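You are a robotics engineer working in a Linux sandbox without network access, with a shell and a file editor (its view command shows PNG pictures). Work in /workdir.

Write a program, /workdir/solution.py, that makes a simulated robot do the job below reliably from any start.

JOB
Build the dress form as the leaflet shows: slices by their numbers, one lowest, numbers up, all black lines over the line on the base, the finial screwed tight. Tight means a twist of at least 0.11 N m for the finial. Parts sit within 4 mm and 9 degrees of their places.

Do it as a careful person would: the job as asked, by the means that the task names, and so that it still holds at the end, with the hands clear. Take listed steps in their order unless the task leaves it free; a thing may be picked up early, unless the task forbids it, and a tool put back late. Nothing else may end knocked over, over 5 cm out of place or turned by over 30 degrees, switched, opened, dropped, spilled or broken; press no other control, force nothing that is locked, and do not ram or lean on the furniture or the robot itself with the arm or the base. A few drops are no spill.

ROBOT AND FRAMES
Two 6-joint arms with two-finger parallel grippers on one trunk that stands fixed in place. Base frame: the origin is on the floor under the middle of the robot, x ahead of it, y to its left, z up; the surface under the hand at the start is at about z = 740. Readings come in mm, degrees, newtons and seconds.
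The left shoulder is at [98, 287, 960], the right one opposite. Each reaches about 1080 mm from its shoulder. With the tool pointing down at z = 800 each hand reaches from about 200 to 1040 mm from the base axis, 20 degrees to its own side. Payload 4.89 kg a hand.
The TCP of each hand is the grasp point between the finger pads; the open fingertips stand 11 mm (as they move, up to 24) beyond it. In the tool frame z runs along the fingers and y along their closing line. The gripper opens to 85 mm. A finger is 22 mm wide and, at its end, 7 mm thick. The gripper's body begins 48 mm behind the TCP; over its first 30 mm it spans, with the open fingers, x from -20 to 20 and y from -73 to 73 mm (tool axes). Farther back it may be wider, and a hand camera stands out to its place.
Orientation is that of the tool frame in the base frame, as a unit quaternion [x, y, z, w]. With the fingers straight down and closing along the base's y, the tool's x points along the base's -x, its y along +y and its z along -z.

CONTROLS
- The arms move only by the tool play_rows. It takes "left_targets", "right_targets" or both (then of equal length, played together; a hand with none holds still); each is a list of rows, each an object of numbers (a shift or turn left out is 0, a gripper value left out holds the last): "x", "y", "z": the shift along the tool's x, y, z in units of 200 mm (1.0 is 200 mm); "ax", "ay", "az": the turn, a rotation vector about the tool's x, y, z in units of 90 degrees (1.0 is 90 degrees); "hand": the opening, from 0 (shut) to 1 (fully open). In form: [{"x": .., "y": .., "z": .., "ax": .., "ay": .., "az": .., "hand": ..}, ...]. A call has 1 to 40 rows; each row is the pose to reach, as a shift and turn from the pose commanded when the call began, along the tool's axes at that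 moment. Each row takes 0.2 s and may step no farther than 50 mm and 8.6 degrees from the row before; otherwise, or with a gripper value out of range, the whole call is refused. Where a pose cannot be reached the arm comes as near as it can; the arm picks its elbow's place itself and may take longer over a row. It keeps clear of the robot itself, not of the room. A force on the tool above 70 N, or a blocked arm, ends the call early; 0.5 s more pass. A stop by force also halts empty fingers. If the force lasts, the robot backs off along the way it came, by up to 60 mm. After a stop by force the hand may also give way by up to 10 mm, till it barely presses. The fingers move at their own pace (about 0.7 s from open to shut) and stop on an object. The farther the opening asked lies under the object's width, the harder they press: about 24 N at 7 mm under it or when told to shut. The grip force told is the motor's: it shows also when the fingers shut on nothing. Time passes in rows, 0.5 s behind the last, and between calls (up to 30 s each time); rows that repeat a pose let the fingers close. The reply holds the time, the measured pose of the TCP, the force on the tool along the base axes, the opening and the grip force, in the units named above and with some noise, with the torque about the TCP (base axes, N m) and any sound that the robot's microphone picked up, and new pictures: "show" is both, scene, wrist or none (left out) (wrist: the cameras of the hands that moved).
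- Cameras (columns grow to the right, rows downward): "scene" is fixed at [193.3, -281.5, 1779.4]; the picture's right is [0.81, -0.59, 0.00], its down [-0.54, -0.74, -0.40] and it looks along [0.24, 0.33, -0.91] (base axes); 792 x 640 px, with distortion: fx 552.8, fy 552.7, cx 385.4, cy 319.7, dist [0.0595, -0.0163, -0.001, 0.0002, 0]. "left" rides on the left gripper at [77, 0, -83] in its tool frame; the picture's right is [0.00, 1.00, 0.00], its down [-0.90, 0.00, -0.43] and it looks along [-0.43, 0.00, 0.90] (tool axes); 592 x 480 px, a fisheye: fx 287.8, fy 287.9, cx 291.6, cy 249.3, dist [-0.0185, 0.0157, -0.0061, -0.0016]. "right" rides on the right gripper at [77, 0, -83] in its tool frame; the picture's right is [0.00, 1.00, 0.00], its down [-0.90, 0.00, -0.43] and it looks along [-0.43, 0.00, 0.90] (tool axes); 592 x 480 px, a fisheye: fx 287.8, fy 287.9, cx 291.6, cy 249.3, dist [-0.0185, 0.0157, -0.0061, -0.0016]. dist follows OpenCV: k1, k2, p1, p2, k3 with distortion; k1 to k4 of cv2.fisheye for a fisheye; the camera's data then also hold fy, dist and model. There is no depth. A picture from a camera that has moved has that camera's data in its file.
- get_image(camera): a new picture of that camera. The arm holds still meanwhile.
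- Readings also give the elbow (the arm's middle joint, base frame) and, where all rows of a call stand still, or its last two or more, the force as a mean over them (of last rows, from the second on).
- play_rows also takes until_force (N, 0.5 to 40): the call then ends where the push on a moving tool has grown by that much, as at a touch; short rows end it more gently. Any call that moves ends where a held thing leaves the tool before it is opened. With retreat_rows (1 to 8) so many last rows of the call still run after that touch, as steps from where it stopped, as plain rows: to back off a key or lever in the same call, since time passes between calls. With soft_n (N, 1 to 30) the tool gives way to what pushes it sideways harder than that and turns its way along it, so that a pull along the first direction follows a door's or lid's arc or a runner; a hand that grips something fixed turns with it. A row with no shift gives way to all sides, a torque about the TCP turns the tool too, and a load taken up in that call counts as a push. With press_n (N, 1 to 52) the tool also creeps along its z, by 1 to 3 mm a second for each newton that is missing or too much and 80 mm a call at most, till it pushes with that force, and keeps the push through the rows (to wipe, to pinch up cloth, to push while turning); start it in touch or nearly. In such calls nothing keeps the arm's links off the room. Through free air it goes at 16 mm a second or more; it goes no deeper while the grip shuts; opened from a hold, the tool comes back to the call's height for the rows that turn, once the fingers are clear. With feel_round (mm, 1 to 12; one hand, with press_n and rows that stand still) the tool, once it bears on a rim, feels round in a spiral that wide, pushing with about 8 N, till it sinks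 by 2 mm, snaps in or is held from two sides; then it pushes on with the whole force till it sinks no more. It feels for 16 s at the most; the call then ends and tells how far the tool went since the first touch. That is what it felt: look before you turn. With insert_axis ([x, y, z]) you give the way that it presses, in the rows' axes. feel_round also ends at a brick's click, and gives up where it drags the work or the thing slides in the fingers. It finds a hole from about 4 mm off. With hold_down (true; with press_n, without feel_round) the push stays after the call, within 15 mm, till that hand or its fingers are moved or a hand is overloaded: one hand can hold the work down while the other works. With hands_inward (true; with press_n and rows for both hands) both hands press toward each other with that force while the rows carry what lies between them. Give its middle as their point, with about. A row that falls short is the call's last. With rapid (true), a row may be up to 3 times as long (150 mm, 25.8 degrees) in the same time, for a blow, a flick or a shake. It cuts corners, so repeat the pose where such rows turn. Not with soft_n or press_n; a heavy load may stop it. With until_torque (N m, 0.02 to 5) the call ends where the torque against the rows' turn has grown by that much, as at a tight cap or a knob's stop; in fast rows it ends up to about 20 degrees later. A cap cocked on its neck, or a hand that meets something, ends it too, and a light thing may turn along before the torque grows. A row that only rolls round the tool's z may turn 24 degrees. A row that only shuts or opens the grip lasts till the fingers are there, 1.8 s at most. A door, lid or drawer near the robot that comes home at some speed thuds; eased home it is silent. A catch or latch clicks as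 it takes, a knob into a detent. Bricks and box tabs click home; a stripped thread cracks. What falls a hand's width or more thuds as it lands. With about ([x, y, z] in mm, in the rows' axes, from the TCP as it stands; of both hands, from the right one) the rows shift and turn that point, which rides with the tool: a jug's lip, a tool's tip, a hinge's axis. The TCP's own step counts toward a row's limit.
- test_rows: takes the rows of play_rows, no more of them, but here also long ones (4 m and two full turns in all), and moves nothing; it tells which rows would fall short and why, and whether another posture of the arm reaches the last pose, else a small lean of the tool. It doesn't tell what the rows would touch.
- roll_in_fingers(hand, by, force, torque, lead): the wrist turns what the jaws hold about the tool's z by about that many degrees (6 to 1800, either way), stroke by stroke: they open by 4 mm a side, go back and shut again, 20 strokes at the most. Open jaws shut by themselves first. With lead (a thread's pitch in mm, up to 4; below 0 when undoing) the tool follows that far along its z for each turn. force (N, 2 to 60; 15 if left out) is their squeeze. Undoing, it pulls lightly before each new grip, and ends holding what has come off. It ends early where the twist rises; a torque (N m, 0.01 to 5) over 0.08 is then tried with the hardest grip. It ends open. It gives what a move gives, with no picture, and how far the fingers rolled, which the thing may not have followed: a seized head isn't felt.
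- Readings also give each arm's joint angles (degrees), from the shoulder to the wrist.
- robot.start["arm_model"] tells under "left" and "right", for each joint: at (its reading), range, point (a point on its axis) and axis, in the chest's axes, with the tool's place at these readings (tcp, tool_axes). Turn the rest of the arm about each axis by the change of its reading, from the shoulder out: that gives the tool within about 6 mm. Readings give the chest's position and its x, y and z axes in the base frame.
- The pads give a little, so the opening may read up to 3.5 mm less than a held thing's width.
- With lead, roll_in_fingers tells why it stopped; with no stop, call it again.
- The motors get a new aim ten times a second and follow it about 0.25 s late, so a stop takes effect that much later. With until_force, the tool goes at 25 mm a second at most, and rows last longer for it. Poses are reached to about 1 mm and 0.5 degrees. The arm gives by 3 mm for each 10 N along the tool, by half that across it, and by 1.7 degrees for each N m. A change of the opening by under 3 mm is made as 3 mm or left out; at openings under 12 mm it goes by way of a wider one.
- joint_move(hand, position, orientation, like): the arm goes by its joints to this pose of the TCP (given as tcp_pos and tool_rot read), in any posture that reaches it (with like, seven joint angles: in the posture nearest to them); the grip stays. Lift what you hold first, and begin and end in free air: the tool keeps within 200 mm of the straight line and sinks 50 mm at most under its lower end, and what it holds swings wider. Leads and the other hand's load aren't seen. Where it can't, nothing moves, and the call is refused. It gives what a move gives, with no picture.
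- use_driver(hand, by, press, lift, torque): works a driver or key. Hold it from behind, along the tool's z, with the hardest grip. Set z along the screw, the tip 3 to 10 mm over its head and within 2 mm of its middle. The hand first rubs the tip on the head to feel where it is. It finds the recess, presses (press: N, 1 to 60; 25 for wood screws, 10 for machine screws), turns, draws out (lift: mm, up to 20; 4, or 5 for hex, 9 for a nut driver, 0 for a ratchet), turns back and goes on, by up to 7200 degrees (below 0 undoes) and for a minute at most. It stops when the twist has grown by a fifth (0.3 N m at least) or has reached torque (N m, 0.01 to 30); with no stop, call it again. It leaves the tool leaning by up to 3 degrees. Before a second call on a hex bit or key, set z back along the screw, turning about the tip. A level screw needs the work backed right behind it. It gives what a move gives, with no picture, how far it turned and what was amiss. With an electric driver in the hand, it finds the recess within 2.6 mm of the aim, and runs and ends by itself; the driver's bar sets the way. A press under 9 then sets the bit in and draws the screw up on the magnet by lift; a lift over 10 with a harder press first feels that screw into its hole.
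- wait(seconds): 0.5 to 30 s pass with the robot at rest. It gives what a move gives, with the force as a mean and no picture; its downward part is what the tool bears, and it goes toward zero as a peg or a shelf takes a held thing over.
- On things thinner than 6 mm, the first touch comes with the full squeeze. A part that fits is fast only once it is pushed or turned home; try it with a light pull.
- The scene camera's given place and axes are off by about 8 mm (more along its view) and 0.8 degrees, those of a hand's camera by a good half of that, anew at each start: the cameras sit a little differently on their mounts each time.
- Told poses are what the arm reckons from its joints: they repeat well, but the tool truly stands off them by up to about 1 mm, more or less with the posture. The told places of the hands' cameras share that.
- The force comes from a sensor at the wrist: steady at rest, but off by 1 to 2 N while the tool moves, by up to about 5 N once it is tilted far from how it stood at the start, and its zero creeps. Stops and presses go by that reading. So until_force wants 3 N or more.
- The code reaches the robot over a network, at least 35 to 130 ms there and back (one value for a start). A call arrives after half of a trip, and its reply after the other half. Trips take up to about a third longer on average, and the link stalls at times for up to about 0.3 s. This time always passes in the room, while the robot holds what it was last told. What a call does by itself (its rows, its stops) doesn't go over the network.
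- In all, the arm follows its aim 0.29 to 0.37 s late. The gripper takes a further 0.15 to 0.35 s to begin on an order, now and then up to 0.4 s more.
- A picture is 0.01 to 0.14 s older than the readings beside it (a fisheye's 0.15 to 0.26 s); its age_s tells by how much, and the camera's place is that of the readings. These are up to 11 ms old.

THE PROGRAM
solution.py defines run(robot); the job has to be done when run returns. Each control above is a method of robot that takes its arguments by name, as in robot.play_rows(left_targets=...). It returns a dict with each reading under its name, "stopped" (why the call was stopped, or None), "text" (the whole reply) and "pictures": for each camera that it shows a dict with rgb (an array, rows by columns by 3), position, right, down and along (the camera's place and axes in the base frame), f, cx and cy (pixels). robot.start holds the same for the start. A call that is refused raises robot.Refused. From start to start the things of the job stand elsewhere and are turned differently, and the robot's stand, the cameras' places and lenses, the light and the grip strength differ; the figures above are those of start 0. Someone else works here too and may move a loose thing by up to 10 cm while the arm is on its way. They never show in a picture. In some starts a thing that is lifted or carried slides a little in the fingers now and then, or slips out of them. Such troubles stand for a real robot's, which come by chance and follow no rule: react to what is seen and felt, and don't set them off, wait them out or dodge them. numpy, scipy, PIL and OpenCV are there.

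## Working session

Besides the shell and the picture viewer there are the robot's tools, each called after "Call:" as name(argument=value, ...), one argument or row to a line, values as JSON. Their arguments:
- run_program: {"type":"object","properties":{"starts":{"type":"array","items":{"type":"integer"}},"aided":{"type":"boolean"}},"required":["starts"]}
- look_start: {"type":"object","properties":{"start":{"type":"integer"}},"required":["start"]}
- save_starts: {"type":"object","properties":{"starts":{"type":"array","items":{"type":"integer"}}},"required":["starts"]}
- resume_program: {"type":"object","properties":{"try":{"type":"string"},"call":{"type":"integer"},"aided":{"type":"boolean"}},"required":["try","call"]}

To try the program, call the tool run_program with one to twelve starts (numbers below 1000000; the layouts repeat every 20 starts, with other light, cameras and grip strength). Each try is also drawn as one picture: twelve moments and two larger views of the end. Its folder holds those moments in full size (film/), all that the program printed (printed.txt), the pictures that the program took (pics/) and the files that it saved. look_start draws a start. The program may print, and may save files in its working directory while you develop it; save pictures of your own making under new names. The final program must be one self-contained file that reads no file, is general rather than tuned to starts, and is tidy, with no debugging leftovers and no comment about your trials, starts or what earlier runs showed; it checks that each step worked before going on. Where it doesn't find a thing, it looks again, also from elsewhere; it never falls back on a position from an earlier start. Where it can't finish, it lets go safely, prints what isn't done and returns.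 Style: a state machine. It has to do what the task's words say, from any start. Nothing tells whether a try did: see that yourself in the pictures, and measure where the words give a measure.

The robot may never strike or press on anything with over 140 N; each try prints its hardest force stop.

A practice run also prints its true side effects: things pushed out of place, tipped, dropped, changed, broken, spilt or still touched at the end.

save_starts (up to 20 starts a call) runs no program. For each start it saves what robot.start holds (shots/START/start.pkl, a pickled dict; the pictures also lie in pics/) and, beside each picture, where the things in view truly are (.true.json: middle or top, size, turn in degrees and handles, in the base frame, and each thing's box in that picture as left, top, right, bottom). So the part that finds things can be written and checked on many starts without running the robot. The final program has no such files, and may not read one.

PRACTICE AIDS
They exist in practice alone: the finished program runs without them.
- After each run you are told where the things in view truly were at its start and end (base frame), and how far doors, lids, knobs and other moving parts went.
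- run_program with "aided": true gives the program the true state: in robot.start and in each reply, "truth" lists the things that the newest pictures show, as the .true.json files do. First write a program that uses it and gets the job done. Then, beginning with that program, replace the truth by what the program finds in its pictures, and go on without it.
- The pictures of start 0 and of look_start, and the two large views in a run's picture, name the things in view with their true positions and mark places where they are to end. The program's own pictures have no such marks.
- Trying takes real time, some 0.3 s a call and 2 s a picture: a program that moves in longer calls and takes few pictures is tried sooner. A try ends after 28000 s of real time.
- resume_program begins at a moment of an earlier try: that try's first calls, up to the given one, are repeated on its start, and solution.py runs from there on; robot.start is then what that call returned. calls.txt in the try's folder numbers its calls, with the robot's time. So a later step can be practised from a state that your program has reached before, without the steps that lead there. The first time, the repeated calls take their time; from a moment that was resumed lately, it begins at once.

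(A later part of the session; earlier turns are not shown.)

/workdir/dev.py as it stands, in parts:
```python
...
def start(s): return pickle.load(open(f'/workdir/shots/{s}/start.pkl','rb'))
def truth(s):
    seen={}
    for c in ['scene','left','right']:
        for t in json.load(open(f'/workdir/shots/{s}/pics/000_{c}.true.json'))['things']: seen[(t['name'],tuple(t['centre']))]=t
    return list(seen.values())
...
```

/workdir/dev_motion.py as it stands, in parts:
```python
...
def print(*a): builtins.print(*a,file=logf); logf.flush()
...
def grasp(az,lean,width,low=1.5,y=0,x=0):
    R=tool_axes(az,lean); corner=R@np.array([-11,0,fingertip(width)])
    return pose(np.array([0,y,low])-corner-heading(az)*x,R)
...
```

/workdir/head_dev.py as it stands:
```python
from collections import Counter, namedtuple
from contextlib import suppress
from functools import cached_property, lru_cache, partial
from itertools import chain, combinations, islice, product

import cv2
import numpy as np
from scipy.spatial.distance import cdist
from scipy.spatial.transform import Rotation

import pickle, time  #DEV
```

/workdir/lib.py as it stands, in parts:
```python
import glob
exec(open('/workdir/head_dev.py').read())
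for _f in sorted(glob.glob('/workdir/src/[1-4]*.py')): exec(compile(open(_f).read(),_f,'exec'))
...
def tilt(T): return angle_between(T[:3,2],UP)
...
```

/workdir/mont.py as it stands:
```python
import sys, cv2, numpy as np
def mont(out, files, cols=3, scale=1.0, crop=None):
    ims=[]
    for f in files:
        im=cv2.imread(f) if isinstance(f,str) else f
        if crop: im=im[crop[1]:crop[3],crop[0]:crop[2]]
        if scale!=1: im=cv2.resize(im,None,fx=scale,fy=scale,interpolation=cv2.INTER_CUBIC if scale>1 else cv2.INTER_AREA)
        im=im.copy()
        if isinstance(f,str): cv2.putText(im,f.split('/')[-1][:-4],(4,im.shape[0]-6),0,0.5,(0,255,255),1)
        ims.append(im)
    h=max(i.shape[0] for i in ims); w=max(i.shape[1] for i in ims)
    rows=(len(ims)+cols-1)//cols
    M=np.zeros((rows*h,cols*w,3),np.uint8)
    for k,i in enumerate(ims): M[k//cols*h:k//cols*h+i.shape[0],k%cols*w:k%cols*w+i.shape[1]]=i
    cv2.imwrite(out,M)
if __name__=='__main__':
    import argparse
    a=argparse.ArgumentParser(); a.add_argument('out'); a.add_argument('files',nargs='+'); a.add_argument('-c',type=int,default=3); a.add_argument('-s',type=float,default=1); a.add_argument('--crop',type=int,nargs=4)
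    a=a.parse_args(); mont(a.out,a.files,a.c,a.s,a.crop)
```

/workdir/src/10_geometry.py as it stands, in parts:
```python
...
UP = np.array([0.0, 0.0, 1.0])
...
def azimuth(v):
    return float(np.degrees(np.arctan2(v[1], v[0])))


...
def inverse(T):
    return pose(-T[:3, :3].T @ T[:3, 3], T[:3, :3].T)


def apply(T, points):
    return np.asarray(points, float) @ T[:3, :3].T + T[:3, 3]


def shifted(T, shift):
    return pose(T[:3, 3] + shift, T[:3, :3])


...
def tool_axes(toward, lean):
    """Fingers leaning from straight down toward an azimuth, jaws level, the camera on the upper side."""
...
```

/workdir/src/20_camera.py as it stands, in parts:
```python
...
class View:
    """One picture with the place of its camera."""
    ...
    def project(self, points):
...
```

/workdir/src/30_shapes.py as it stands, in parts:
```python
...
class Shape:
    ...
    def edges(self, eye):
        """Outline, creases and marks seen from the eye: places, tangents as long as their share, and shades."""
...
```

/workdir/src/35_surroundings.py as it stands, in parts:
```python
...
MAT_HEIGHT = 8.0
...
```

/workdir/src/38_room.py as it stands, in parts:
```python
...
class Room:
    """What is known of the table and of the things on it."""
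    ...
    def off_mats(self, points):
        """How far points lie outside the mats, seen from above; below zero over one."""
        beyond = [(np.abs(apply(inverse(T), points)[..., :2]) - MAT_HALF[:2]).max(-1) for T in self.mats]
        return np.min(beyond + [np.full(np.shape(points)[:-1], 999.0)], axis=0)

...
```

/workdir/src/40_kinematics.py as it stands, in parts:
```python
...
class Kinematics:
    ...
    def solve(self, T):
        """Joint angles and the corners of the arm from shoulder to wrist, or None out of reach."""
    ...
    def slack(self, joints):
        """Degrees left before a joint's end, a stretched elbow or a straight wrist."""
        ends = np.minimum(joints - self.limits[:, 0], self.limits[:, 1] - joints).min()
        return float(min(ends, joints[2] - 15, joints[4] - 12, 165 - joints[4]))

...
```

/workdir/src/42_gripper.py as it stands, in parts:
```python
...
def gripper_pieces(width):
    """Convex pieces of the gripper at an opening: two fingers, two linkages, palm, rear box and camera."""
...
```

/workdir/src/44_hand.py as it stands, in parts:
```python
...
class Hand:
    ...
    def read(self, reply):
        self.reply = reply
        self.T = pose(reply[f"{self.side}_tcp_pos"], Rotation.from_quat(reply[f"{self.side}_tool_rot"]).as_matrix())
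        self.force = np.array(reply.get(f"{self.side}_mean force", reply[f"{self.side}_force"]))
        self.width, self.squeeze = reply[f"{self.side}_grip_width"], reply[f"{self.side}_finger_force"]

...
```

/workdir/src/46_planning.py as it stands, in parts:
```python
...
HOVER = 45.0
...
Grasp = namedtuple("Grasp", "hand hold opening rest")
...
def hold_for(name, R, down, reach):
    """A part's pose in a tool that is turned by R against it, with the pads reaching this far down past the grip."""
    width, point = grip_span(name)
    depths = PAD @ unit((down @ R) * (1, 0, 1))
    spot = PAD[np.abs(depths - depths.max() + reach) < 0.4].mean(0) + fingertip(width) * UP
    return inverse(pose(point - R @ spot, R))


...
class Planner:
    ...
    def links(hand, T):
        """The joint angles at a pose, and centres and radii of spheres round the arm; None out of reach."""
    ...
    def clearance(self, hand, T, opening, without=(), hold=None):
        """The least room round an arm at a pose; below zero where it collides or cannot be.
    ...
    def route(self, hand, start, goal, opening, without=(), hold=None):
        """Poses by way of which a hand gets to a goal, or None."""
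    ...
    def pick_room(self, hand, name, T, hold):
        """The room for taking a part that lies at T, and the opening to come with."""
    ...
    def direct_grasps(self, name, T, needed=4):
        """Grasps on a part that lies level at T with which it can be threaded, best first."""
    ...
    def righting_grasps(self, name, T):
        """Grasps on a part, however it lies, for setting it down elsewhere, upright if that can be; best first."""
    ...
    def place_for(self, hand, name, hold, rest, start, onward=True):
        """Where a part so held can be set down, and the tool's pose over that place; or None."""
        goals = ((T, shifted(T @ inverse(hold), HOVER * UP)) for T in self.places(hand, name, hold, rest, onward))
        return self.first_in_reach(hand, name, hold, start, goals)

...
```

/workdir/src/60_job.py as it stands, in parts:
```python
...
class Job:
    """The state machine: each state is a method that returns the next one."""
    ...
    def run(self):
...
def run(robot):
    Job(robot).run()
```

View /workdir/runs/011_start9/film.png

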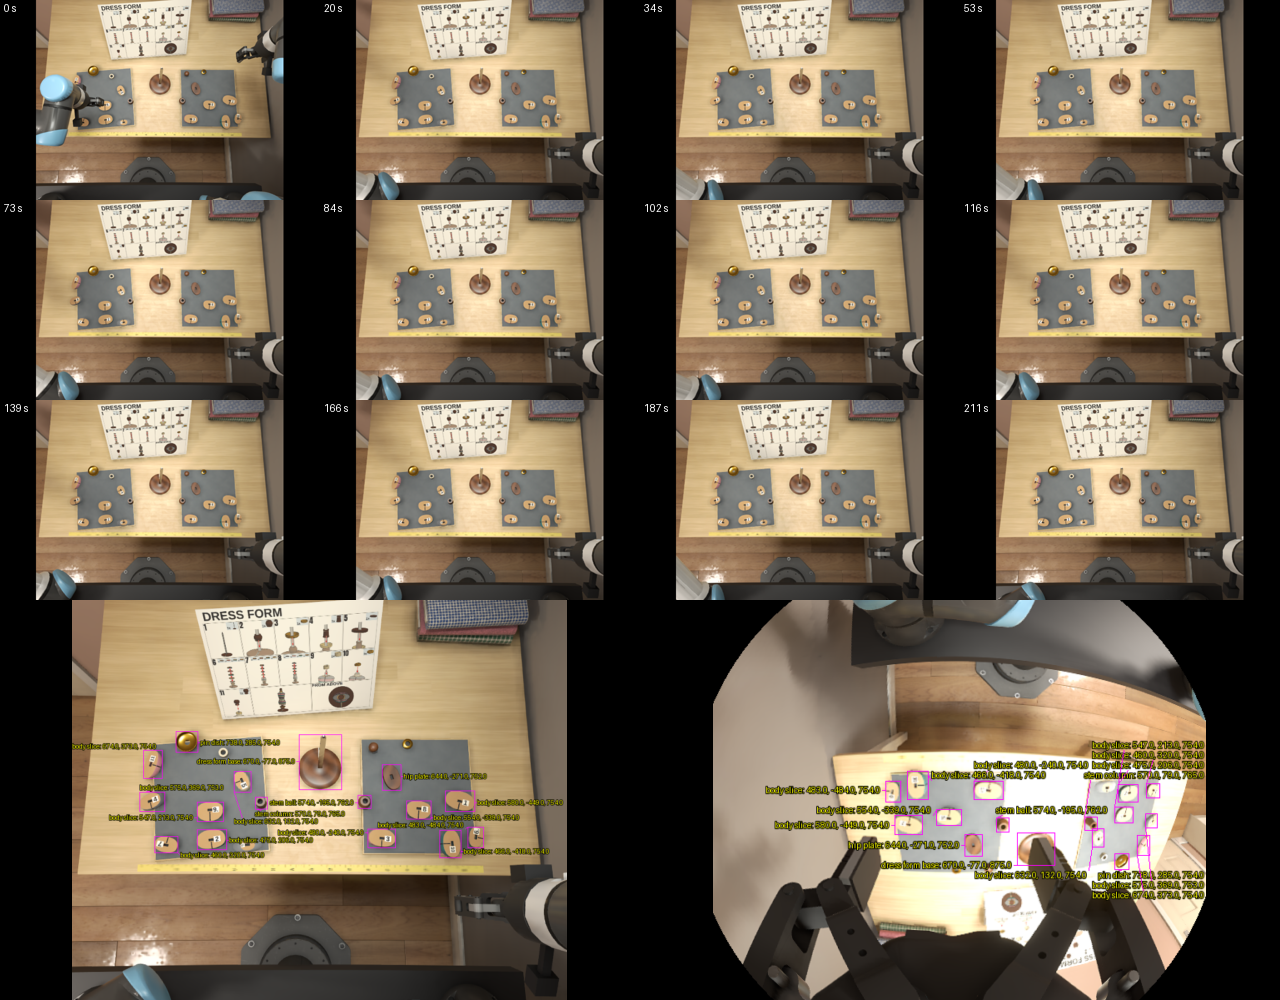

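```bash
cd /workdir; ls shots | head -30; ls shots/9 shots/9/pics; head -c 700 shots/9/pics/*scene*.true.json; echo; ls runs/004_start0 runs/011_start9 pics | head -40; cat dev.py
```

```text
0
1
10
11
12
13
14
15
16
17
18
19
2
3
4
5
6
7
8
9
shots/9:
pics
start.pkl

shots/9/pics:
000_left.json
000_left.png
000_left.true.json
000_right.json
000_right.png
000_right.true.json
000_scene.json
000_scene.png
000_scene.true.json
{"time_s": 0.0, "things": [{"name": "dress form base", "centre": [670.0, -77.0, 875.0], "size": [116.0, 116.0, 270.0], "yaw": 91.0, "tilt": 0, "foot_top_z": [740.0, 1010.0], "box": [363, 215, 431, 303]}, {"name": "stem ball", "centre": [574.0, -195.0, 762.0], "size": [35.0, 35.0, 28.0], "yaw": 57.0, "tilt": 0, "foot_top_z": [748.0, 776.0], "box": [457, 312, 478, 333]}, {"name": "pin dish", "centre": [738.0, 285.0, 754.0], "size": [57.0, 57.0, 12.0], "yaw": 27.0, "tilt": 0, "foot_top_z": [748.0, 760.0], "box": [166, 210, 201, 243]}, {"name": "stem column", "centre": [570.0, 79.0, 765.0], "size": [28.0, 28.0, 35.0], "yaw": 177.0, "tilt": 0, "foot_top_z": [748.0, 783.0], "box": [293, 315, 312, 
pics:
a.png

runs/004_start0:
calls.txt
film.png
printed.txt
solution.py

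runs/011_start9:
calls.txt
film.png
log.txt
printed.txt
solution.py
import json, pickle, glob, numpy as np, cv2
from mont import mont
def loadpic(f):
    p=json.load(open(f[:-4]+'.json')); p['rgb']=cv2.imread(f)[:,:,::-1].copy(); return p
def start(s): return pickle.load(open(f'/workdir/shots/{s}/start.pkl','rb'))
def truth(s):
    seen={}
    for c in ['scene','left','right']:
        for t in json.load(open(f'/workdir/shots/{s}/pics/000_{c}.true.json'))['things']: seen[(t['name'],tuple(t['centre']))]=t
    return list(seen.values())
def proj(p,P):
    R=np.array([p['right'],p['down'],p['along']]); c=(P-np.array(p['position']))@R.T
    x,y,z=c[...,0],c[...,1],c[...,2]; d=p['dist']
    if p['model']=='fisheye':
        r=np.hypot(x,y)+1e-9; t=np.arctan2(r,z); t2=t*t
        s=t*(1+t2*(d[0]+t2*(d[1]+t2*(d[2]+t2*d[3]))))/r; u,v=x*s,y*s
        u=np.where(t<1.15,u,-9)
    else:
        z=np.maximum(z,1e-3); x=x/z;y=y/z; r2=np.minimum(x*x+y*y,2); s=1+r2*(d[0]+r2*(d[1]+r2*d[4]))
        u=x*s+2*d[2]*x*y+d[3]*(r2+2*x*x); v=y*s+d[2]*(r2+2*y*y)+2*d[3]*x*y
    return np.stack([p['f']*u+p['cx'],p['fy']*v+p['cy']],-1)
def ortho(p,x0,x1,y0,y1,z,res):
    xs=np.arange(x1,x0,-res); ys=np.arange(y1,y0,-res)
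    P=np.stack(np.broadcast_arrays(xs[:,None],ys[None],z),-1).astype(float); uv=proj(p,P).astype(np.float32)
    return cv2.remap(p['rgb'],uv[...,0],uv[...,1],cv2.INTER_LINEAR)
```

```bash
cd /workdir; awk '/== slice 7 plan/{p=1} p' runs/011_start5/log.txt | grep -v "^[lr] " | cut -c1-200 | head -20; ls runs/011_start5/room* runs/011_start5/state*|tail -30
```

```text
== slice 7 plan 738.6 cpu 50
== slice 7 search 738.6 cpu 50
still missing []
== slice 7 plan 763.1 cpu 52
== slice 7 search 763.1 cpu 52
still missing []
== slice 7 plan 783.6 cpu 54
== slice 7 search 783.6 cpu 54
still missing []
== slice 7 plan 804.1 cpu 55
== slice 7 search 804.1 cpu 56
still missing []
== slice 7 plan 824.6 cpu 57
== slice 7 search 824.6 cpu 57
still missing []
== slice 7 plan 844.8 cpu 59
== slice 7 search 844.8 cpu 59
still missing []
== slice 7 plan 865.1 cpu 60
== slice 7 search 865.1 cpu 60
runs/011_start5/room062.pkl
runs/011_start5/room063.pkl
runs/011_start5/state_120.9.pkl
runs/011_start5/state_165.2.pkl
runs/011_start5/state_216.1.pkl
runs/011_start5/state_254.8.pkl
runs/011_start5/state_295.0.pkl
runs/011_start5/state_341.5.pkl
runs/011_start5/state_385.4.pkl
runs/011_start5/state_427.9.pkl
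runs/011_start5/state_452.7.pkl
runs/011_start5/state_466.3.pkl
runs/011_start5/state_501.3.pkl
runs/011_start5/state_514.6.pkl
runs/011_start5/state_552.4.pkl
runs/011_start5/state_583.0.pkl
runs/011_start5/state_64.5.pkl
runs/011_start5/state_646.1.pkl
runs/011_start5/state_659.0.pkl
runs/011_start5/state_693.2.pkl
runs/011_start5/state_738.6.pkl
runs/011_start5/state_763.1.pkl
runs/011_start5/state_783.6.pkl
runs/011_start5/state_804.1.pkl
runs/011_start5/state_824.6.pkl
runs/011_start5/state_844.8.pkl
runs/011_start5/state_865.1.pkl
runs/011_start5/state_885.4.pkl
runs/011_start5/state_905.7.pkl
runs/011_start5/state_926.1.pkl
```

```bash
cd /workdir; cat > off.py <<'E'
import os; os.environ['OMP_NUM_THREADS']='1'
import glob
exec(open('/workdir/head_dev.py').read())
for _f in sorted(glob.glob('/workdir/src/*.py')): exec(compile(open(_f).read(),_f,'exec'))
from dev import loadpic, truth, mont
import dev
np.set_printoptions(precision=2,suppress=True,linewidth=180)
DEBUG=False
def note(*a):
    if DEBUG: print(*a)
def snap(*a,**k): pass
def keep_room(*a): pass
def vec(T): return np.concatenate([T[:3,3],Rotation.from_matrix(T[:3,:3]).as_rotvec(degrees=True)])
def as_view(d):
    v=View.__new__(View); v.__dict__.update(d); return v
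def load(run,n):
    d,T=pickle.load(open(f'/workdir/runs/{run}/s{n:03d}.pkl','rb')); return as_view(d),T
def snaps(run,pat): return [(int(os.path.basename(f)[1:4]),os.path.basename(f)[5:-4]) for f in sorted(glob.glob(f'/workdir/runs/{run}/s???_{pat}.jpg'))]
class Fake:
    class Refused(Exception): pass
    def __init__(s,n): s.start=dev.start(n%20)
    def test_rows(s,**k): return {'text':'','stopped':None}
def clocks(run): return sorted(float(f.split('state_')[1][:-4]) for f in glob.glob(f'/workdir/runs/{run}/state_*.pkl'))
def job_at(run,clock):
    job=Job(Fake(int(run.split('start')[1]))); c=min(clocks(run),key=lambda c:abs(c-clock))
    room,hands,k,grasp,job.seat,job.last_seen,state=pickle.load(open(f'/workdir/runs/{run}/state_{c}.pkl','rb'))
    job.room.__dict__.update(room); job.hand=job.hands[k]; job.grasp=grasp and Grasp(job.hands[grasp[0]],*grasp[1:])
    for h,d in zip(job.hands,hands): h.__dict__.update(d); h.T=h.aim
    return job
def room_at(run,n=None):
    f=sorted(glob.glob(f'/workdir/runs/{run}/room*.pkl'))[0] if n is None else f'/workdir/runs/{run}/room{n:03d}.pkl'
    d,m,vs=pickle.load(open(f,'rb')); r=Room([0,0,2000]); r.__dict__.update(d); return r,[as_view(v) for v in vs]
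def overlay(v,things,c,mm=30,size=300):
    c=np.array(c,float); uv=v.project(c); d=np.linalg.norm(c-v.eye); h=mm/d*v.focal[0]; k=size/2/h
    M=np.array([[k,0,size/2-uv[0]*k],[0,k,size/2-uv[1]*k]])
    rgb=v.rgb[:,:,::-1].copy(); rgb[v.hidden>0,2]=np.maximum(rgb[v.hidden>0,2],90)
    im=cv2.warpAffine(rgb,M,(size,size),flags=cv2.INTER_CUBIC)
    im=(255*(im/255.)**0.7).astype(np.uint8)
    for sh,T in things:
        P=apply(T,sh.edges(apply(inverse(T),v.eye))[0])
        for p in (v.project(P)-uv)*k+size/2: cv2.circle(im,(int(p[0]*16),int(p[1]*16)),12,(0,255,0),-1,cv2.LINE_AA,4)
    return im
def grid(ims,cols,out='/workdir/tmp/a.png'):
    ims=list(ims); h,w=ims[0].shape[:2]; ims+= [np.zeros_like(ims[0])]*(-len(ims)%cols)
    cv2.imwrite(out,np.vstack([np.hstack(ims[i:i+cols]) for i in range(0,len(ims),cols)]))
def label(im,t): cv2.putText(im,str(t),(3,14),cv2.FONT_HERSHEY_SIMPLEX,0.45,(0,0,255),1,cv2.LINE_AA); return im
E
cat > t17.py <<'E'
from off import *
for s in range(20):
    t=truth(s); b=[x for x in t if 'base' in x['name']][0]
    st=dev.start(s)
    print(s,b['centre'][:2],b['yaw'],'x range',min(x['centre'][0] for x in t),max(x['centre'][0] for x in t),'y',min(x['centre'][1] for x in t),max(x['centre'][1] for x in t),'scene',np.round(st['pictures']['scene']['position']),st['chest position'])
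job=job_at('011_start5',738.6); r=job.room
print(vec(r.base),[vec(m) for m in r.mats],r.wall)
for n,T in r.loose.items(): print(n,vec(T))
name='slice 7';T=r.loose[name];P=job.planner
print(len(P.direct_grasps(name,T)),len(P.righting_grasps(name,T)))
for g in P.righting_grasps(name,T):
    tool=T@inverse(g.hold); over=shifted(tool,HOVER*UP)
    print(g.hand.side,round(azimuth(tool[:,0])),round(180-tilt(tool)),P.pick_room(g.hand,name,T,g.hold),P.route(g.hand,g.hand.home,over,g.opening,[name]) is not None,P.place_for(g.hand,name,g.hold,g.rest,over) is not None)
E
python3 t17.py
```

```text
0 [508.0, 43.0] 11.0 x range 305.0 617.0 y -384.0 429.0 scene [ 193. -282. 1779.] [-0.0, -0.1, 960.2]
1 [493.0, -96.0] -58.0 x range 290.0 554.0 y -514.0 319.0 scene [ -13.   -1. 2143.] [0.1, 0.1, 959.9]
2 [437.0, -11.0] -89.0 x range 271.0 470.0 y -432.0 406.0 scene [ 171.  -69. 1857.] [0.2, -0.0, 960.1]
3 [489.0, -95.0] -87.0 x range 269.0 489.0 y -490.0 315.0 scene [  87.  770. 1141.] [-0.0, -0.1, 959.9]
4 [464.0, -147.0] -15.0 x range 246.0 524.0 y -568.0 265.0 scene [ 141.   60. 1814.] [-0.1, -0.0, 959.9]
5 [432.0, -73.0] 69.0 x range 232.0 497.0 y -478.0 346.0 scene [ 170.  -92. 1860.] [-0.2, -0.0, 960.0]
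6 [716.0, -65.0] 56.0 x range 541.0 821.0 y -471.0 362.0 scene [ 310.  -43. 1835.] [0.1, -0.1, 960.1]
7 [577.0, -3.0] -128.0 x range 352.0 659.0 y -421.0 397.0 scene [ 263.  166. 1864.] [-0.0, 0.1, 959.9]
8 [466.0, -74.0] 176.0 x range 240.0 527.0 y -450.0 371.0 scene [ 116.  -16. 1823.] [-0.1, -0.1, 960.0]
9 [670.0, -77.0] 91.0 x range 460.0 738.0 y -484.0 373.0 scene [ 378.  -44. 1847.] [0.1, -0.1, 959.9]
10 [571.0, -117.0] -169.0 x range 339.0 690.0 y -511.0 290.0 scene [ 184.   21. 1811.] [0.1, 0.2, 959.9]
11 [490.0, -22.0] 143.0 x range 317.0 633.0 y -392.0 365.0 scene [  98.  643. 1455.] [0.1, -0.1, 960.1]
12 [531.0, -79.0] 95.0 x range 349.0 659.0 y -439.0 359.0 scene [ 265.   -7. 1853.] [-0.0, 0.0, 959.9]
13 [677.0, -21.0] -98.0 x range 452.0 677.0 y -454.0 358.0 scene [ 274.  -25. 1796.] [0.1, -0.1, 960.1]
14 [693.0, 12.0] -99.0 x range 494.0 735.0 y -434.0 407.0 scene [ 496.  313. 1810.] [-0.1, -0.1, 959.9]
15 [458.0, -28.0] 72.0 x range 301.0 615.0 y -481.0 347.0 scene [ 158.   27. 1820.] [0.0, 0.1, 960.2]
16 [536.0, -52.0] 112.0 x range 307.0 536.0 y -485.0 331.0 scene [ 212.  989. 1692.] [-0.0, 0.0, 960.1]
17 [679.0, -19.0] -9.0 x range 502.0 807.0 y -383.0 402.0 scene [ 420.    9. 1837.] [0.1, 0.1, 959.9]
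18 [436.0, -52.0] -94.0 x range 265.0 518.0 y -479.0 351.0 scene [ 198.  149. 1824.] [-0.0, 0.0, 960.2]
19 [479.0, -56.0] 120.0 x range 286.0 561.0 y -482.0 374.0 scene [  42.  133. 2149.] [0.0, -0.1, 960.1]
[431.69 -73.94 740.     0.     0.    69.  ] [array([ 408.76, -347.84,  740.  ,    0.  ,   -0.  ,   -0.64]), array([386.32, 226.31, 740.  ,  -0.  ,   0.  ,   0.51])] -650.669189453125
slice 10 [ 290.62 -346.55  748.      0.      0.    -87.53]
slice 8 [ 367.09 -320.34  748.      0.      0.     58.23]
slice 9 [347.21 225.83 748.    -0.    -0.   -90.82]
slice 11 [473.23 324.93 748.     0.     0.   165.92]
slice 7 [231.29 345.65 748.     0.     0.    89.16]
slice 12 [ 244.18  124.56  748.     -0.     -0.   -123.83]
finial [ 552.93 -248.37  748.      0.      0.    172.99]
cap [ 464.49 -383.53  748.      0.      0.    109.79]
neck [380.17 120.19 748.     0.     0.    -0.34]
0 0
```

```bash
cd /workdir; sed -n 62,90p src/46_planning.py; cat > t18.py <<'E'
from off import *
def terms(P,hand,T,opening,without=()):
    sol=hand.arm.solve(T)
    if sol is None: return 'unreach'
    if hand.arm.slack(sol[0])<4: return 'slack',sol[0]
    _,centres,radii=P.links(hand,T); room=P.room
    gripper=apply(T,np.concatenate(gripper_pieces(round(opening))))
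    low=(gripper[:,2]-MAT_HEIGHT*(room.off_mats(gripper)<2)).min()-room.table
    points=np.concatenate([centres,gripper]); radii=np.concatenate([radii,np.zeros(len(gripper))])
    others=P.parked[P.hands[0] is hand]; outer,outer_radii=points[14::4],radii[14::4]
    own=np.concatenate([centres[:10],np.linspace(centres[0]-250*UP,centres[0],4)])
    return np.round([low,room.clearance(points,radii,without),(centres[:,2]-radii[:len(centres)]).min()-748,(np.maximum(points[:,0]-175,points[:,2]-790)-radii)[7:].min(),(cdist(points[:len(centres)],others).min(1)-radii[:len(centres)]).min()-90,(cdist(outer,others).min(1)-outer_radii).min()-90,(cdist(outer[1:],own).min(1)-outer_radii[1:]).min()-70]),sol[0].round()
if __name__=='__main__':
    job=job_at('011_start5',738.6); r=job.room; name='slice 7';T=r.loose[name];P=job.planner
    for hand in job.hands:
      for d in (0,180):
        for lean in (-30,0,30,55):
            hold=hold_for(name,tool_axes(d,lean),-UP,4.5); tool=T@inverse(hold)
            print(hand.side,d,lean,terms(P,hand,tool,60,[name]))
    m=dev.start(5)['arm_model']['left']; print({k:np.round(v,2).tolist() for k,v in m.items()}); print(job.hands[0].arm.__dict__); print(job.hands[0].arm.solve(job.hands[0].home))
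E
python3 t18.py
```

```text
    def clearance(self, hand, T, opening, without=(), hold=None):
        """The least room round an arm at a pose; below zero where it collides or cannot be.

        The things named in without don't count; with a hold, the first of them is carried in the hand.
        """
        links, room = self.links(hand, T), self.room
        if links is None:
            return -99.0
        _, centres, radii = links
        gripper = apply(T, np.concatenate(gripper_pieces(round(opening))))
        if (gripper[:, 2] - MAT_HEIGHT * (room.off_mats(gripper) < 2)).min() < room.table + 0.9:
            return -1.0
        carried = [] if hold is None else [apply(T @ hold, SHAPES[without[0]].wall[:, ::4]).reshape(-1, 3)]
        points = np.concatenate([centres, gripper] + carried)
        radii = np.concatenate([radii, np.zeros(len(points) - len(radii))])
        others = self.parked[self.hands[0] is hand]
        outer, outer_radii = points[14::4], radii[14::4]
        own = np.concatenate([centres[:10], np.linspace(centres[0] - 250 * UP, centres[0], 4)])
        return min(room.clearance(points, radii, without),
                   (centres[:, 2] - radii[:len(centres)]).min() - room.table - MAT_HEIGHT,
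                   (np.maximum(points[:, 0] - 175, points[:, 2] - 790) - radii)[7:].min(),
                   (cdist(points[:len(centres)], others).min(1) - radii[:len(centres)]).min() - 90,
                   (cdist(outer, others).min(1) - outer_radii).min() - 90,
                   (cdist(outer[1:], own).min(1) - outer_radii[1:]).min() - 70)

    def leg_is_clear(self, hand, A, B, *outfit):
        ends = [self.clearance(hand, T, *outfit) for T in (A, B)]
        mm, degrees = gap(A, B)
        count = int(max(mm / 14, degrees / 4)) + 2
left 0 -30 unreach
left 0 0 unreach
left 0 30 ('slack', array([ 18.82,   5.12, 161.69, 156.7 , 118.4 , -69.45]))
left 0 55 (array([  4.,  35.,  47.,  -6., 306., 322., 116.]), array([ 35.,  21., 149., 130., 133., -40.]))
left 180 -30 ('slack', array([ 18.82,   5.12, 161.69, 156.7 , 118.4 , 110.55]))
left 180 0 unreach
left 180 30 unreach
left 180 55 ('slack', array([-74.79,   8.89, 163.6 , 118.35,  78.27,   8.36]))
right 0 -30 ('slack', array([ 70.45,  79.73,  10.79,  61.85,  99.23, 163.65]))
right 0 0 (array([  5., 210.,  97.,   7., -52., -12., 263.]), array([ 67.,  53.,  69., 121.,  90., 158.]))
right 0 30 (array([  5., 124.,  84.,  -3., -15.,   1., 214.]), array([ 63.,  48.,  93., 169.,  77., 157.]))
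right 0 55 (array([  4.,  12.,  24., -18.,  39.,  20., 155.]), array([ 60.,  56., 101., 209.,  66., 162.]))
right 180 -30 (array([  5., 124.,  84.,  -3., -15.,   1., 214.]), array([ 63.,  48.,  93., 169.,  77., -23.]))
right 180 0 (array([  5., 210.,  97.,   7., -52., -12., 263.]), array([ 67.,  53.,  69., 121.,  90., -22.]))
right 180 30 ('slack', array([ 70.45,  79.73,  10.79,  61.85,  99.23, -16.35]))
right 180 55 unreachTraceback (most recent call last):
  File "/workdir/t18.py", line 20, in <module>
    m=dev.start(5)['arm_model']['left']; print({k:np.round(v,2).tolist() for k,v in m.items()}); print(job.hands[0].arm.__dict__); print(job.hands[0].arm.solve(job.hands[0].home))
                                                  ~~~~~~~~^^^^^
    return _wrapfunc(a, 'round', decimals=decimals, out=out)
    return _wrapit(obj, method, *args, **kwds)
    result = getattr(arr, method)(*args, **kwds)
numpy._core._exceptions._UFuncOutputCastingError: Cannot cast ufunc 'multiply' output from dtype('float64') to dtype('bool') with casting rule 'same_kind'
```

View /workdir/runs/011_start5/film.png

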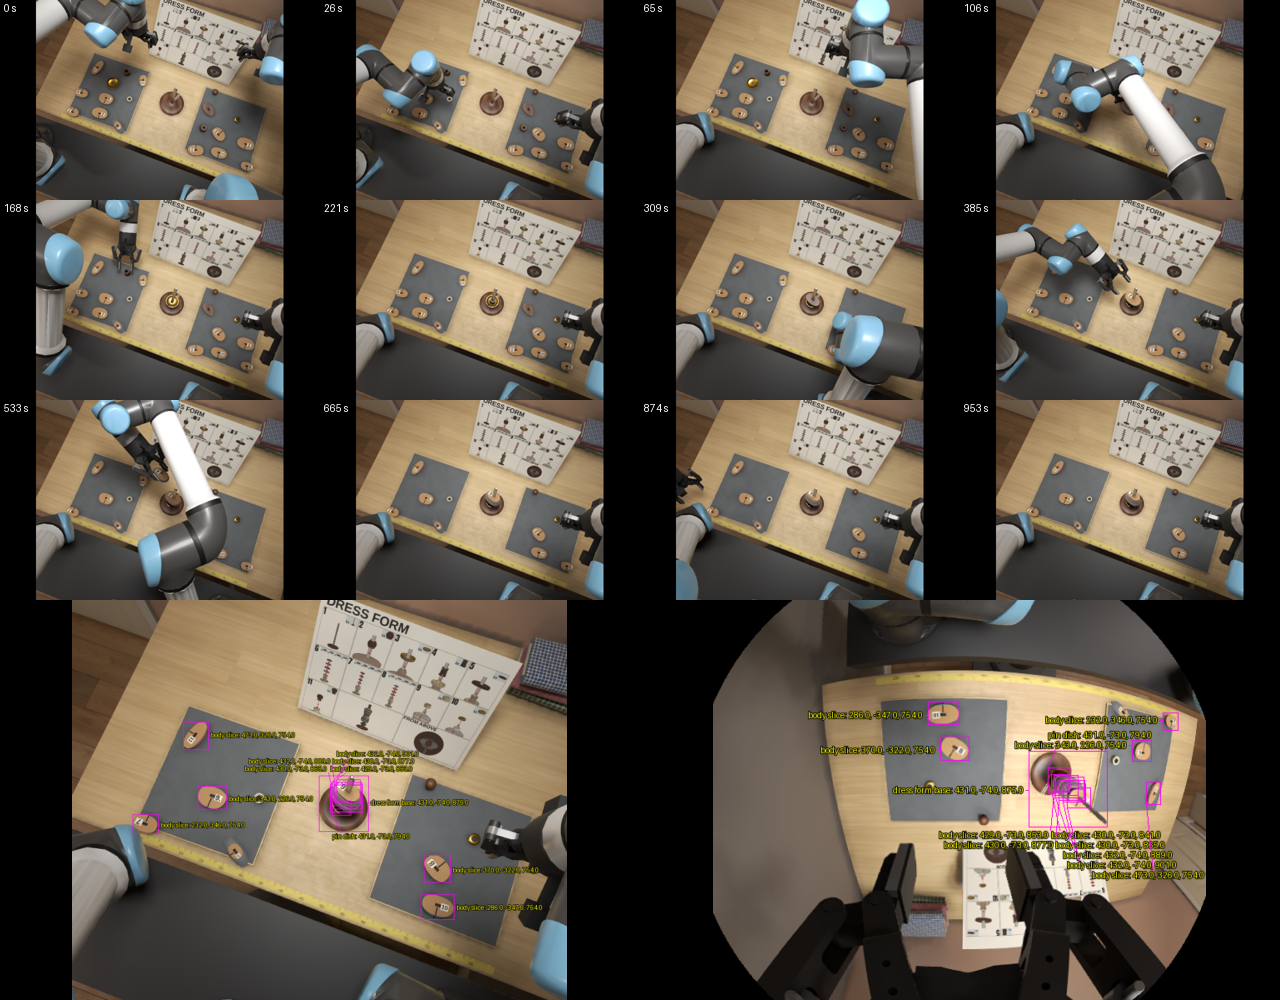

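```bash
cd /workdir; echo "### 19"; awk '/== slice 10 plan/{p=1} p' runs/011_start19/log.txt | grep -v "nb\|try " | cut -c1-260 | head -48; echo "### 1";  awk '/== slice 8 plan/{p=1} p' runs/011_start1/log.txt | grep -v "nb\|try " | cut -c1-260 | head -44
```

```text
### 19
== slice 10 plan 771.8 cpu 41
grasp right [ 322.78 -343.13  748.      0.      0.    -86.87] tool az -87 lean 55 direct 71
== slice 10 approach 771.8 cpu 41
l 21  [ 340.  440. 1220.] err [-1.6  -0.6  -0.1   0.23 -0.11  0.34] F [ 0.  -0.5  0.1] w 63.6 0.1 t 777.2  
r 18  [ 319.01 -334.14  815.64] err [ 0.09  1.14  0.46  0.06  0.05 -0.23] F [ 1.9  0.1 -1.3] w 71.1 0.2 t 781.5  
seen [-0.37 -0.01  0.    0.    0.    0.01] 0.58 True
   snap 63
reads 0.97 0.72
== slice 10 grip 781.5 cpu 41
r 10 {'until_force': 4} [ 318.98 -333.78  770.64] err [-0.08  0.98  0.36  0.06  0.05 -0.24] F [ 1.9  0.  -0.9] w 71.1 0.1 t 784.4  
r 1  [ 318.98 -333.78  770.64] err [-0.08  0.98  0.36  0.06  0.05 -0.24] F [ 1.67 -0.05 -0.95] w 50.4 0.1 t 785.7  
r 1  [ 318.98 -333.78  770.64] err [-0.08  1.08  0.46  0.06  0.05 -0.24] F [ 1.7   0.01 -0.82] w 46.5 5.3 t 787.0  
r 2  [ 318.98 -333.78  770.64] err [-0.08  0.98  0.46  0.06  0.05 -0.24] F [ 1.69  0.06 -0.75] w 46.5 4.5 t 788.1  
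r 4  [ 318.98 -333.78  815.64] err [-0.78  0.78  0.06  0.06  0.05 -0.24] F [ 2.1  0.  -1.9] w 46.5 4.4 t 789.6  
== slice 10 align 789.6 cpu 41
r 26  [ 462.8 -187.6  975.3] err [0. 0. 0. 0. 0. 0.] F [-1.6  1.6  0.7] w 44.5 0.0 t 793.7 stopped in row 17 (right hand): the held thing left the tool; the commanded pose is now th 
TROUBLE stopped in row 17 (right hand): the held thing left the tool; the commanded pose is now the measured one
== slice 10 recover 793.7 cpu 41
r 2  [ 462.8 -187.6  975.3] err [ 0.1  -0.3  -0.3   0.05 -0.03  0.22] F [-1.28  1.39  0.85] w 44.5 0.1 t 794.9  
r 1  [ 462.8 -187.6  975.3] err [ 0.1  -0.3  -0.3   0.05 -0.03  0.22] F [-1.31  1.45  0.87] w 63.3 0.0 t 796.4  
r 7  [ 490.37 -205.99 1036.96] err [ 0.03  0.09  0.14  0.05 -0.03  0.22] F [-1.9  1.7  0.9] w 63.3 0.0 t 798.5  
== slice 10 plan 798.5 cpu 41
== slice 10 search 798.5 cpu 41
r 8  [ 448.1 -187.9  918.8] err [-0.2  -0.4  -0.1   0.11  0.11  0.  ] F [-0.5 -1.1 -1. ] w 85.1 0.1 t 800.8  
r 12  [ 492.28 -238.8   909.05] err [ 0.62 -0.2   0.55 -0.1   0.14 -0.08] F [-2.   1.2  1.3] w 85.1 0.2 t 804.1  
r 11  [ 433.52 -238.8   909.05] err [-0.12 -0.    0.35 -0.36 -0.14 -0.01] F [-0.9 -0.7  0.1] w 85.1 0.0 t 807.1  
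still missing []
== slice 10 plan 807.1 cpu 42
grasp right [ 462.5  -195.97  748.     -0.     -0.   -172.99] tool az -173 lean 55 direct 71
== slice 10 approach 807.1 cpu 43
r 21  [ 471.22 -191.59  815.64] err [ 0.28 -0.41 -0.04  0.16  0.04  0.01] F [-0.3  3.3  2.4] w 71.1 0.0 t 813.2  
seen [-1.21 -0.14 -0.    0.    0.   -0.06] 0.36 True
   snap 65
reads 0.94 0.68
== slice 10 grip 813.2 cpu 43
r 10 {'until_force': 4} [ 472.41 -191.31  770.64] err [-0.21  0.31 -0.54  0.11  0.04 -0.03] F [-0.5  3.4  2.6] w 71.1 0.2 t 816.3  
r 1  [ 472.41 -191.31  770.64] err [-0.21  0.31 -0.54  0.11  0.04 -0.03] F [-0.49  3.16  2.48] w 50.4 0.0 t 817.6  
r 1  [ 472.41 -191.31  770.64] err [-0.21  0.31 -0.54  0.11  0.04 -0.03] F [-0.44  3.1   2.53] w 45.1 2.3 t 818.9  
r 2  [ 472.41 -191.31  770.64] err [-0.21  0.31 -0.54  0.12 -0.12 -0.03] F [-0.44  3.17  2.61] w 45.1 1.6 t 820.0  
r 4  [ 472.41 -191.31  815.64] err [-0.11  0.11  0.16  0.12 -0.12 -0.03] F [-0.6  3.5  1.8] w 45.1 2.1 t 821.5  
== slice 10 align 821.5 cpu 43
r 12  [ 524.56 -125.6  1042.44] err [-0.26 -0.3  -0.04 -0.04  0.04 -0.07] F [-3.1  3.1  4. ] w 45.1 1.6 t 824.7  
hold [  3.99   2.1    3.44  -5.07 -13.93  -2.78] 0.36 0.18
   snap 66
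== slice 10 set_down 824.7 cpu 43
TROUBLE no place for the part
== slice 10 recover 824.7 cpu 45
r 2  [ 524.48 -125.69 1042.43] err [-0.18 -0.21 -0.23 -0.03  0.03 -0.05] F [-2.79  3.18  3.92] w 45.1 1.8 t 828.1  
### 1
== slice 8 plan 1935.8 cpu 157
grasp right [ 434.73 -426.14  748.     -0.     -0.   -115.4 ] tool az -115 lean 55 direct 70
== slice 8 approach 1935.8 cpu 157
l 21  [ 340.  440. 1220.] err [-0.8  -0.3  -0.5  -0.11  0.    0.11] F [ 1.2 -1.1  1. ] w 54.0 0.1 t 1941.3  
r 15  [ 435.67 -416.23  815.76] err [-0.67  0.03 -0.26 -0.35  0.21 -0.01] F [-3.8  0.1  2.5] w 69.8 0.0 t 1945.1  
seen [-1.96 -0.5  -0.    0.    0.    0.25] 0.56 True
   snap 79
reads 0.95 0.86
== slice 8 grip 1945.1 cpu 157
r 9 {'until_force': 4} [ 436.01 -414.24  770.76] err [-0.11 -0.56  0.34 -0.35  0.21 -0.26] F [-3.6  0.   2.9] w 69.8 0.0 t 1947.7  
r 1  [ 436.01 -414.24  770.76] err [-0.11 -0.66  0.54  0.17  0.06 -0.33] F [-3.66  0.02  2.59] w 49.0 0.0 t 1949.0  
r 1  [ 436.1 -414.6  770.7] err [0. 0. 0. 0. 0. 0.] F [-3.62  0.21  3.78] w 46.8 0.6 t 1950.9 stopped in row 1 (right hand): the held thing left the tool; the commanded pose is now the 
r 2  [ 436.1 -414.6  770.7] err [ 0.1   0.5   0.4   0.04 -0.16 -0.11] F [-3.4   0.2   2.92] w 43.6 4.3 t 1952.7  
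r 2  [ 436.1 -414.6  770.7] err [ 0.1   0.4   0.4  -0.02 -0.07 -0.14] F [-3.28  0.2   3.15] w 43.9 4.8 t 1953.8  
r 4  [ 436.01 -414.24  815.76] err [-0.11  0.14  0.24  0.09  0.   -0.29] F [-3.7  0.   2.2] w 43.6 4.6 t 1955.3  
== slice 8 align 1955.3 cpu 157
r 21  [ 451.25  -30.58 1042.56] err [-0.85  0.38 -0.56 -0.09  0.03 -0.03] F [-1.3  1.9  1.3] w 43.6 4.3 t 1960.8  
hold [-0.54  0.28  2.68 -0.21  0.9  -0.04] 0.45 0.37
   snap 80
rod [-0.01 -0.14 -0.  ] [0.49 0.51 0.55 0.56 0.48 0.45 0.42]
   snap 81
r 9  [ 487.73  -92.11 1032.04] err [-0.23 -0.49  0.26 -0.19 -0.23 -0.18] F [-1.2  2.5  1.4] w 43.6 4.4 t 1963.5  
rel [  0.42  -0.44 272.11   0.1   -0.28  -0.18]
== slice 8 thread 1963.5 cpu 158
r 7 {'until_force': 3} [ 487.66  -92.25 1025.81] err [ 0.04 -0.05  0.09 -0.13 -0.16 -0.13] F [-1.3  2.   1.6] w 43.6 4.5 t 1965.7  
r 14 {'until_force': 6} [ 487.66  -92.25 1014.2 ] err [-0.16  0.45  0.   -0.32 -0.17 -0.06] F [-1.   2.6  2.3] w 47.2 16.4 t 1968.1 stopped in row 9 (right hand): the force on the tool changed by as much as was asked; the  
BLOCKED at 254.0
r 1 {'press_n': 5, 'feel_round': 3, 'insert_axis': [-0.8108801599565196, -0.0031789959197004577, 0.5852036057423374]} [ 488.5  -89.9 1014.2] err [ 0.    0.    0.   -0.13 -0.16 -0.13] F [-1.38  1.62  6.13] w 47.5 21.9 t 1985.4  the right tool went since the fir
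felt to [ -1.4    1.79 254.01   0.1   -0.28  -0.18]
r 5  [ 488.5   -89.9  1039.99] err [-0.7   1.4  -1.59 -0.05 -0.2   0.84] F [-1.   2.2  0.6] w 47.5 21.8 t 1987.1  
== slice 8 align 1987.1 cpu 158
r 8  [ 450.95  -30.5  1040.04] err [-0.65  0.6  -1.04  0.01  0.14  0.41] F [-1.2  2.3  1.4] w 47.5 21.9 t 1989.5  
hold [ 2.33 -0.38  0.89  0.4  -9.18  0.29] 0.46 0.35
   snap 82
== slice 8 set_down 1989.5 cpu 159
TROUBLE no place for the part
== slice 8 recover 1989.5 cpu 161
r 2  [ 450.76  -30.32 1039.73] err [-0.46  0.32 -0.63  0.01  0.09  0.29] F [-1.19  2.27  1.36] w 47.5 21.7 t 1993.2  
r 5  [ 450.76  -30.32 1059.73] err [-0.36  0.32 -0.63  0.01  0.09  0.29] F [-1.2  2.2  0.8] w 47.5 21.5 t 1994.9  
== slice 8 set_down 1994.9 cpu 161
TROUBLE no place for the part
== slice 8 recover 1994.9 cpu 164
r 2  [ 450.65  -30.22 1059.54] err [-0.25  0.22 -0.54  0.01  0.07  0.2 ] F [-1.19  2.12  0.92] w 47.5 21.5 t 1998.7  
r 5  [ 450.65  -30.22 1079.54] err [-0.35  0.42 -0.94  0.01  0.07  0.2 ] F [-0.9  1.9  0.8] w 47.5 21.5 t 2000.4  
```

```bash
cd /workdir; grep -v "nb\|try " runs/011_start1/log.txt | awk '/== ball approach/{p=1} p' | cut -c1-300 | sed 's/stopped in row/ST/; s/(right hand): //; s/the force on the tool changed by as much as was asked/force/' | head -48; grep -n "CAUGHT\|felt\|== ball find_form" runs/011_start1/log.txt | head
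```

```text
== ball approach 61.3 cpu 17
r 11  [ 340. -320. 1220.] err [ 0.1   0.4  -0.5  -0.11  0.11  0.11] F [ 0.2  0.  -0.1] w 85.3 0.1 t 78.5  
l 15  [228.29 120.52 815.6 ] err [-0.09  0.28 -0.2   0.13  0.   -0.33] F [-0.5  0.9  0.6] w 56.5 0.1 t 82.2  
seen [ 2.03  0.06 -0.22 -0.12 -0.   -0.1 ] 0.16 False
   snap 2
moved ball
== ball search 82.2 cpu 18
l 6  [226.21 120.56 918.8 ] err [-0.01  0.34  0.4  -0.   -0.11 -0.11] F [0.  1.3 0. ] w 85.3 0.1 t 84.2  
l 12  [270.4   69.67 909.05] err [ 0.1   0.33 -0.05 -0.11 -0.14  0.03] F [0.3 1.3 1. ] w 85.3 0.0 t 87.5  
l 20  [270.4  171.46 909.05] err [0.   0.04 0.25 0.01 0.12 0.25] F [0.1 0.  1.2] w 85.3 0.0 t 92.3  
l 12  [ 550.69   33.93 1014.2 ] err [ 0.31  0.37  0.2   0.11 -0.23  0.11] F [-0.3  1.3  0.3] w 85.3 0.1 t 97.3  
l 8  [596.26 213.93 920.62] err [-0.06  0.17  0.08 -0.11 -0.24  0.01] F [-0.4  0.6  1. ] w 85.3 0.0 t 99.7  
l 10  [501.5  268.03 905.56] err [-0.2   0.37  0.14 -0.22  0.21 -0.26] F [0.7 0.2 1.3] w 85.3 0.1 t 102.6  
l 9  [362.89 234.08 911.44] err [ 0.41 -0.38 -0.24 -0.02  0.32 -0.1 ] F [0.4 1.5 0.3] w 85.3 0.0 t 105.2  
l 8  [392.28 124.83 901.05] err [ 0.42 -0.63  0.45  0.09  0.11 -0.08] F [-0.1  0.8  1.4] w 85.3 0.1 t 107.6  
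l 13  [510.77 113.73 901.05] err [-0.17 -0.13  0.65 -0.01  0.15  0.37] F [0.2 1.  1.6] w 85.3 0.0 t 111.1  
l 11  [523.37  71.45 968.57] err [-0.27  0.25  0.43 -0.05 -0.25 -0.07] F [ 0.3  0.7 -0.4] w 85.3 0.0 t 114.1  
l 9  [ 621.8    -6.57 1033.  ] err [-0.4   0.07 -0.1   0.25  0.05  0.09] F [-0.6  1.1  0.2] w 85.3 0.1 t 116.7  
l 16  [ 340.  440. 1220.] err [ 0.5  -0.5  -0.6   0.11 -0.23 -0.23] F [-0.2  0.8 -0.4] w 85.3 0.0 t 120.8  
r 11  [ 550.69 -226.07 1014.2 ] err [ 0.11  0.17 -0.1  -0.11  0.11  0.11] F [-0.4 -0.1  0.5] w 85.3 0.2 t 123.7  
r 8  [ 596.26 -406.07  920.62] err [ 0.04  0.27 -0.12  0.35 -0.24  0.08] F [-0.5 -0.4  0.4] w 85.3 0.1 t 126.2  
r 10  [ 501.5  -460.16  905.56] err [-0.1   0.56 -0.46 -0.05  0.13 -0.35] F [-0.1 -0.2  0.9] w 85.3 0.1 t 129.0  
r 9  [ 362.89 -426.21  911.44] err [ 0.01  0.21 -0.34 -0.22 -0.08  0.08] F [ 0.5 -0.1  0. ] w 85.3 0.0 t 131.6  
r 8  [ 392.28 -316.96  901.05] err [-0.08 -0.04  0.05  0.08  0.14  0.16] F [-0.4 -0.3  1.3] w 85.3 0.1 t 134.1  
r 13  [ 510.77 -305.86  901.05] err [-0.17  0.06  0.45  0.3  -0.05 -0.19] F [-1.6 -1.2  1.3] w 85.3 0.1 t 137.5  
r 11  [ 523.37 -263.59  968.57] err [ 0.03 -0.21 -0.17 -0.08 -0.1  -0.26] F [-0.7 -0.9  0.1] w 85.3 0.0 t 140.5  
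r 9  [ 621.8  -185.57 1033.  ] err [ 0.    0.17 -0.4  -0.03  0.11  0.13] F [-0.3 -0.4  0.3] w 85.3 0.0 t 143.1  
still missing []
== ball plan 143.1 cpu 30
grasp right [ 394.83 -305.06  748.      0.      0.    152.16] tool az 152 lean 55 direct 56
== ball approach 143.1 cpu 31
r 14  [ 402.76 -309.24  819.3 ] err [-0.16  0.74 -0.1   0.19  0.09 -0.17] F [-2.  -0.6  4. ] w 56.5 0.2 t 156.7  
seen [-0.88 -0.18 -0.    0.    0.    0.01] 0.61 True
   snap 4
== ball grip 156.7 cpu 31
r 9 {'until_force': 4} [ 403.63 -309.5   774.3 ] err [-0.03 -0.2  -0.    0.19  0.09 -0.18] F [-2.2 -0.2  3.9] w 56.5 0.1 t 159.3  
r 1  [ 403.63 -309.5   774.3 ] err [-0.03 -0.3  -0.    0.19  0.09 -0.18] F [-2.21 -0.22  4.31] w 33.8 24.4 t 161.5  
r 2  [ 403.63 -309.5   774.3 ] err [-0.03 -0.3  -0.    0.19  0.09 -0.18] F [-2.19 -0.18  4.31] w 33.8 23.5 t 162.6  
r 4  [ 403.63 -309.5   819.3 ] err [ 0.07 -0.4   0.1   0.19  0.09 -0.18] F [-1.9 -0.5  3.6] w 33.8 23.7 t 164.1  
== ball align 164.1 cpu 31
r 28  [ 501.53  -30.47 1046.1 ] err [-0.63  0.67 -0.3  -0.24 -0.03  0.03] F [-1.4 -0.2  1.2] w 33.8 24.1 t 171.3  
hold [-0.05  0.2   2.51 -0.16  1.52  0.03] 0.59 0.4
   snap 5
rod [-0.   -0.53 -0.  ] [0.29 0.28 0.36 0.36 0.27 0.21 0.18]
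   snap 6
r 8  [ 493.74  -87.72 1035.83] err [ 0.16  0.32  0.07 -0.01 -0.22  0.02] F [-1.5  0.2  1.3] w 33.8 24.1 t 173.8  
rel [ -0.35   0.22 271.87   0.22   0.02   0.02]
== ball thread 173.8 cpu 32
256:CAUGHT at 52.4
259:CAUGHT at 48.5
262:CAUGHT at 37.0
296:== ball find_form 366.6 cpu 38
325:CAUGHT at 68.5
487:CAUGHT at 136.3
757:felt to [ -0.25  -0.48 187.91  -0.31   0.04  -0.07]
795:felt to [ -1.99  -0.52 203.16   0.03  -2.08  -0.08]
1378:felt to [ -1.4    1.79 254.01   0.1   -0.28  -0.18]
```

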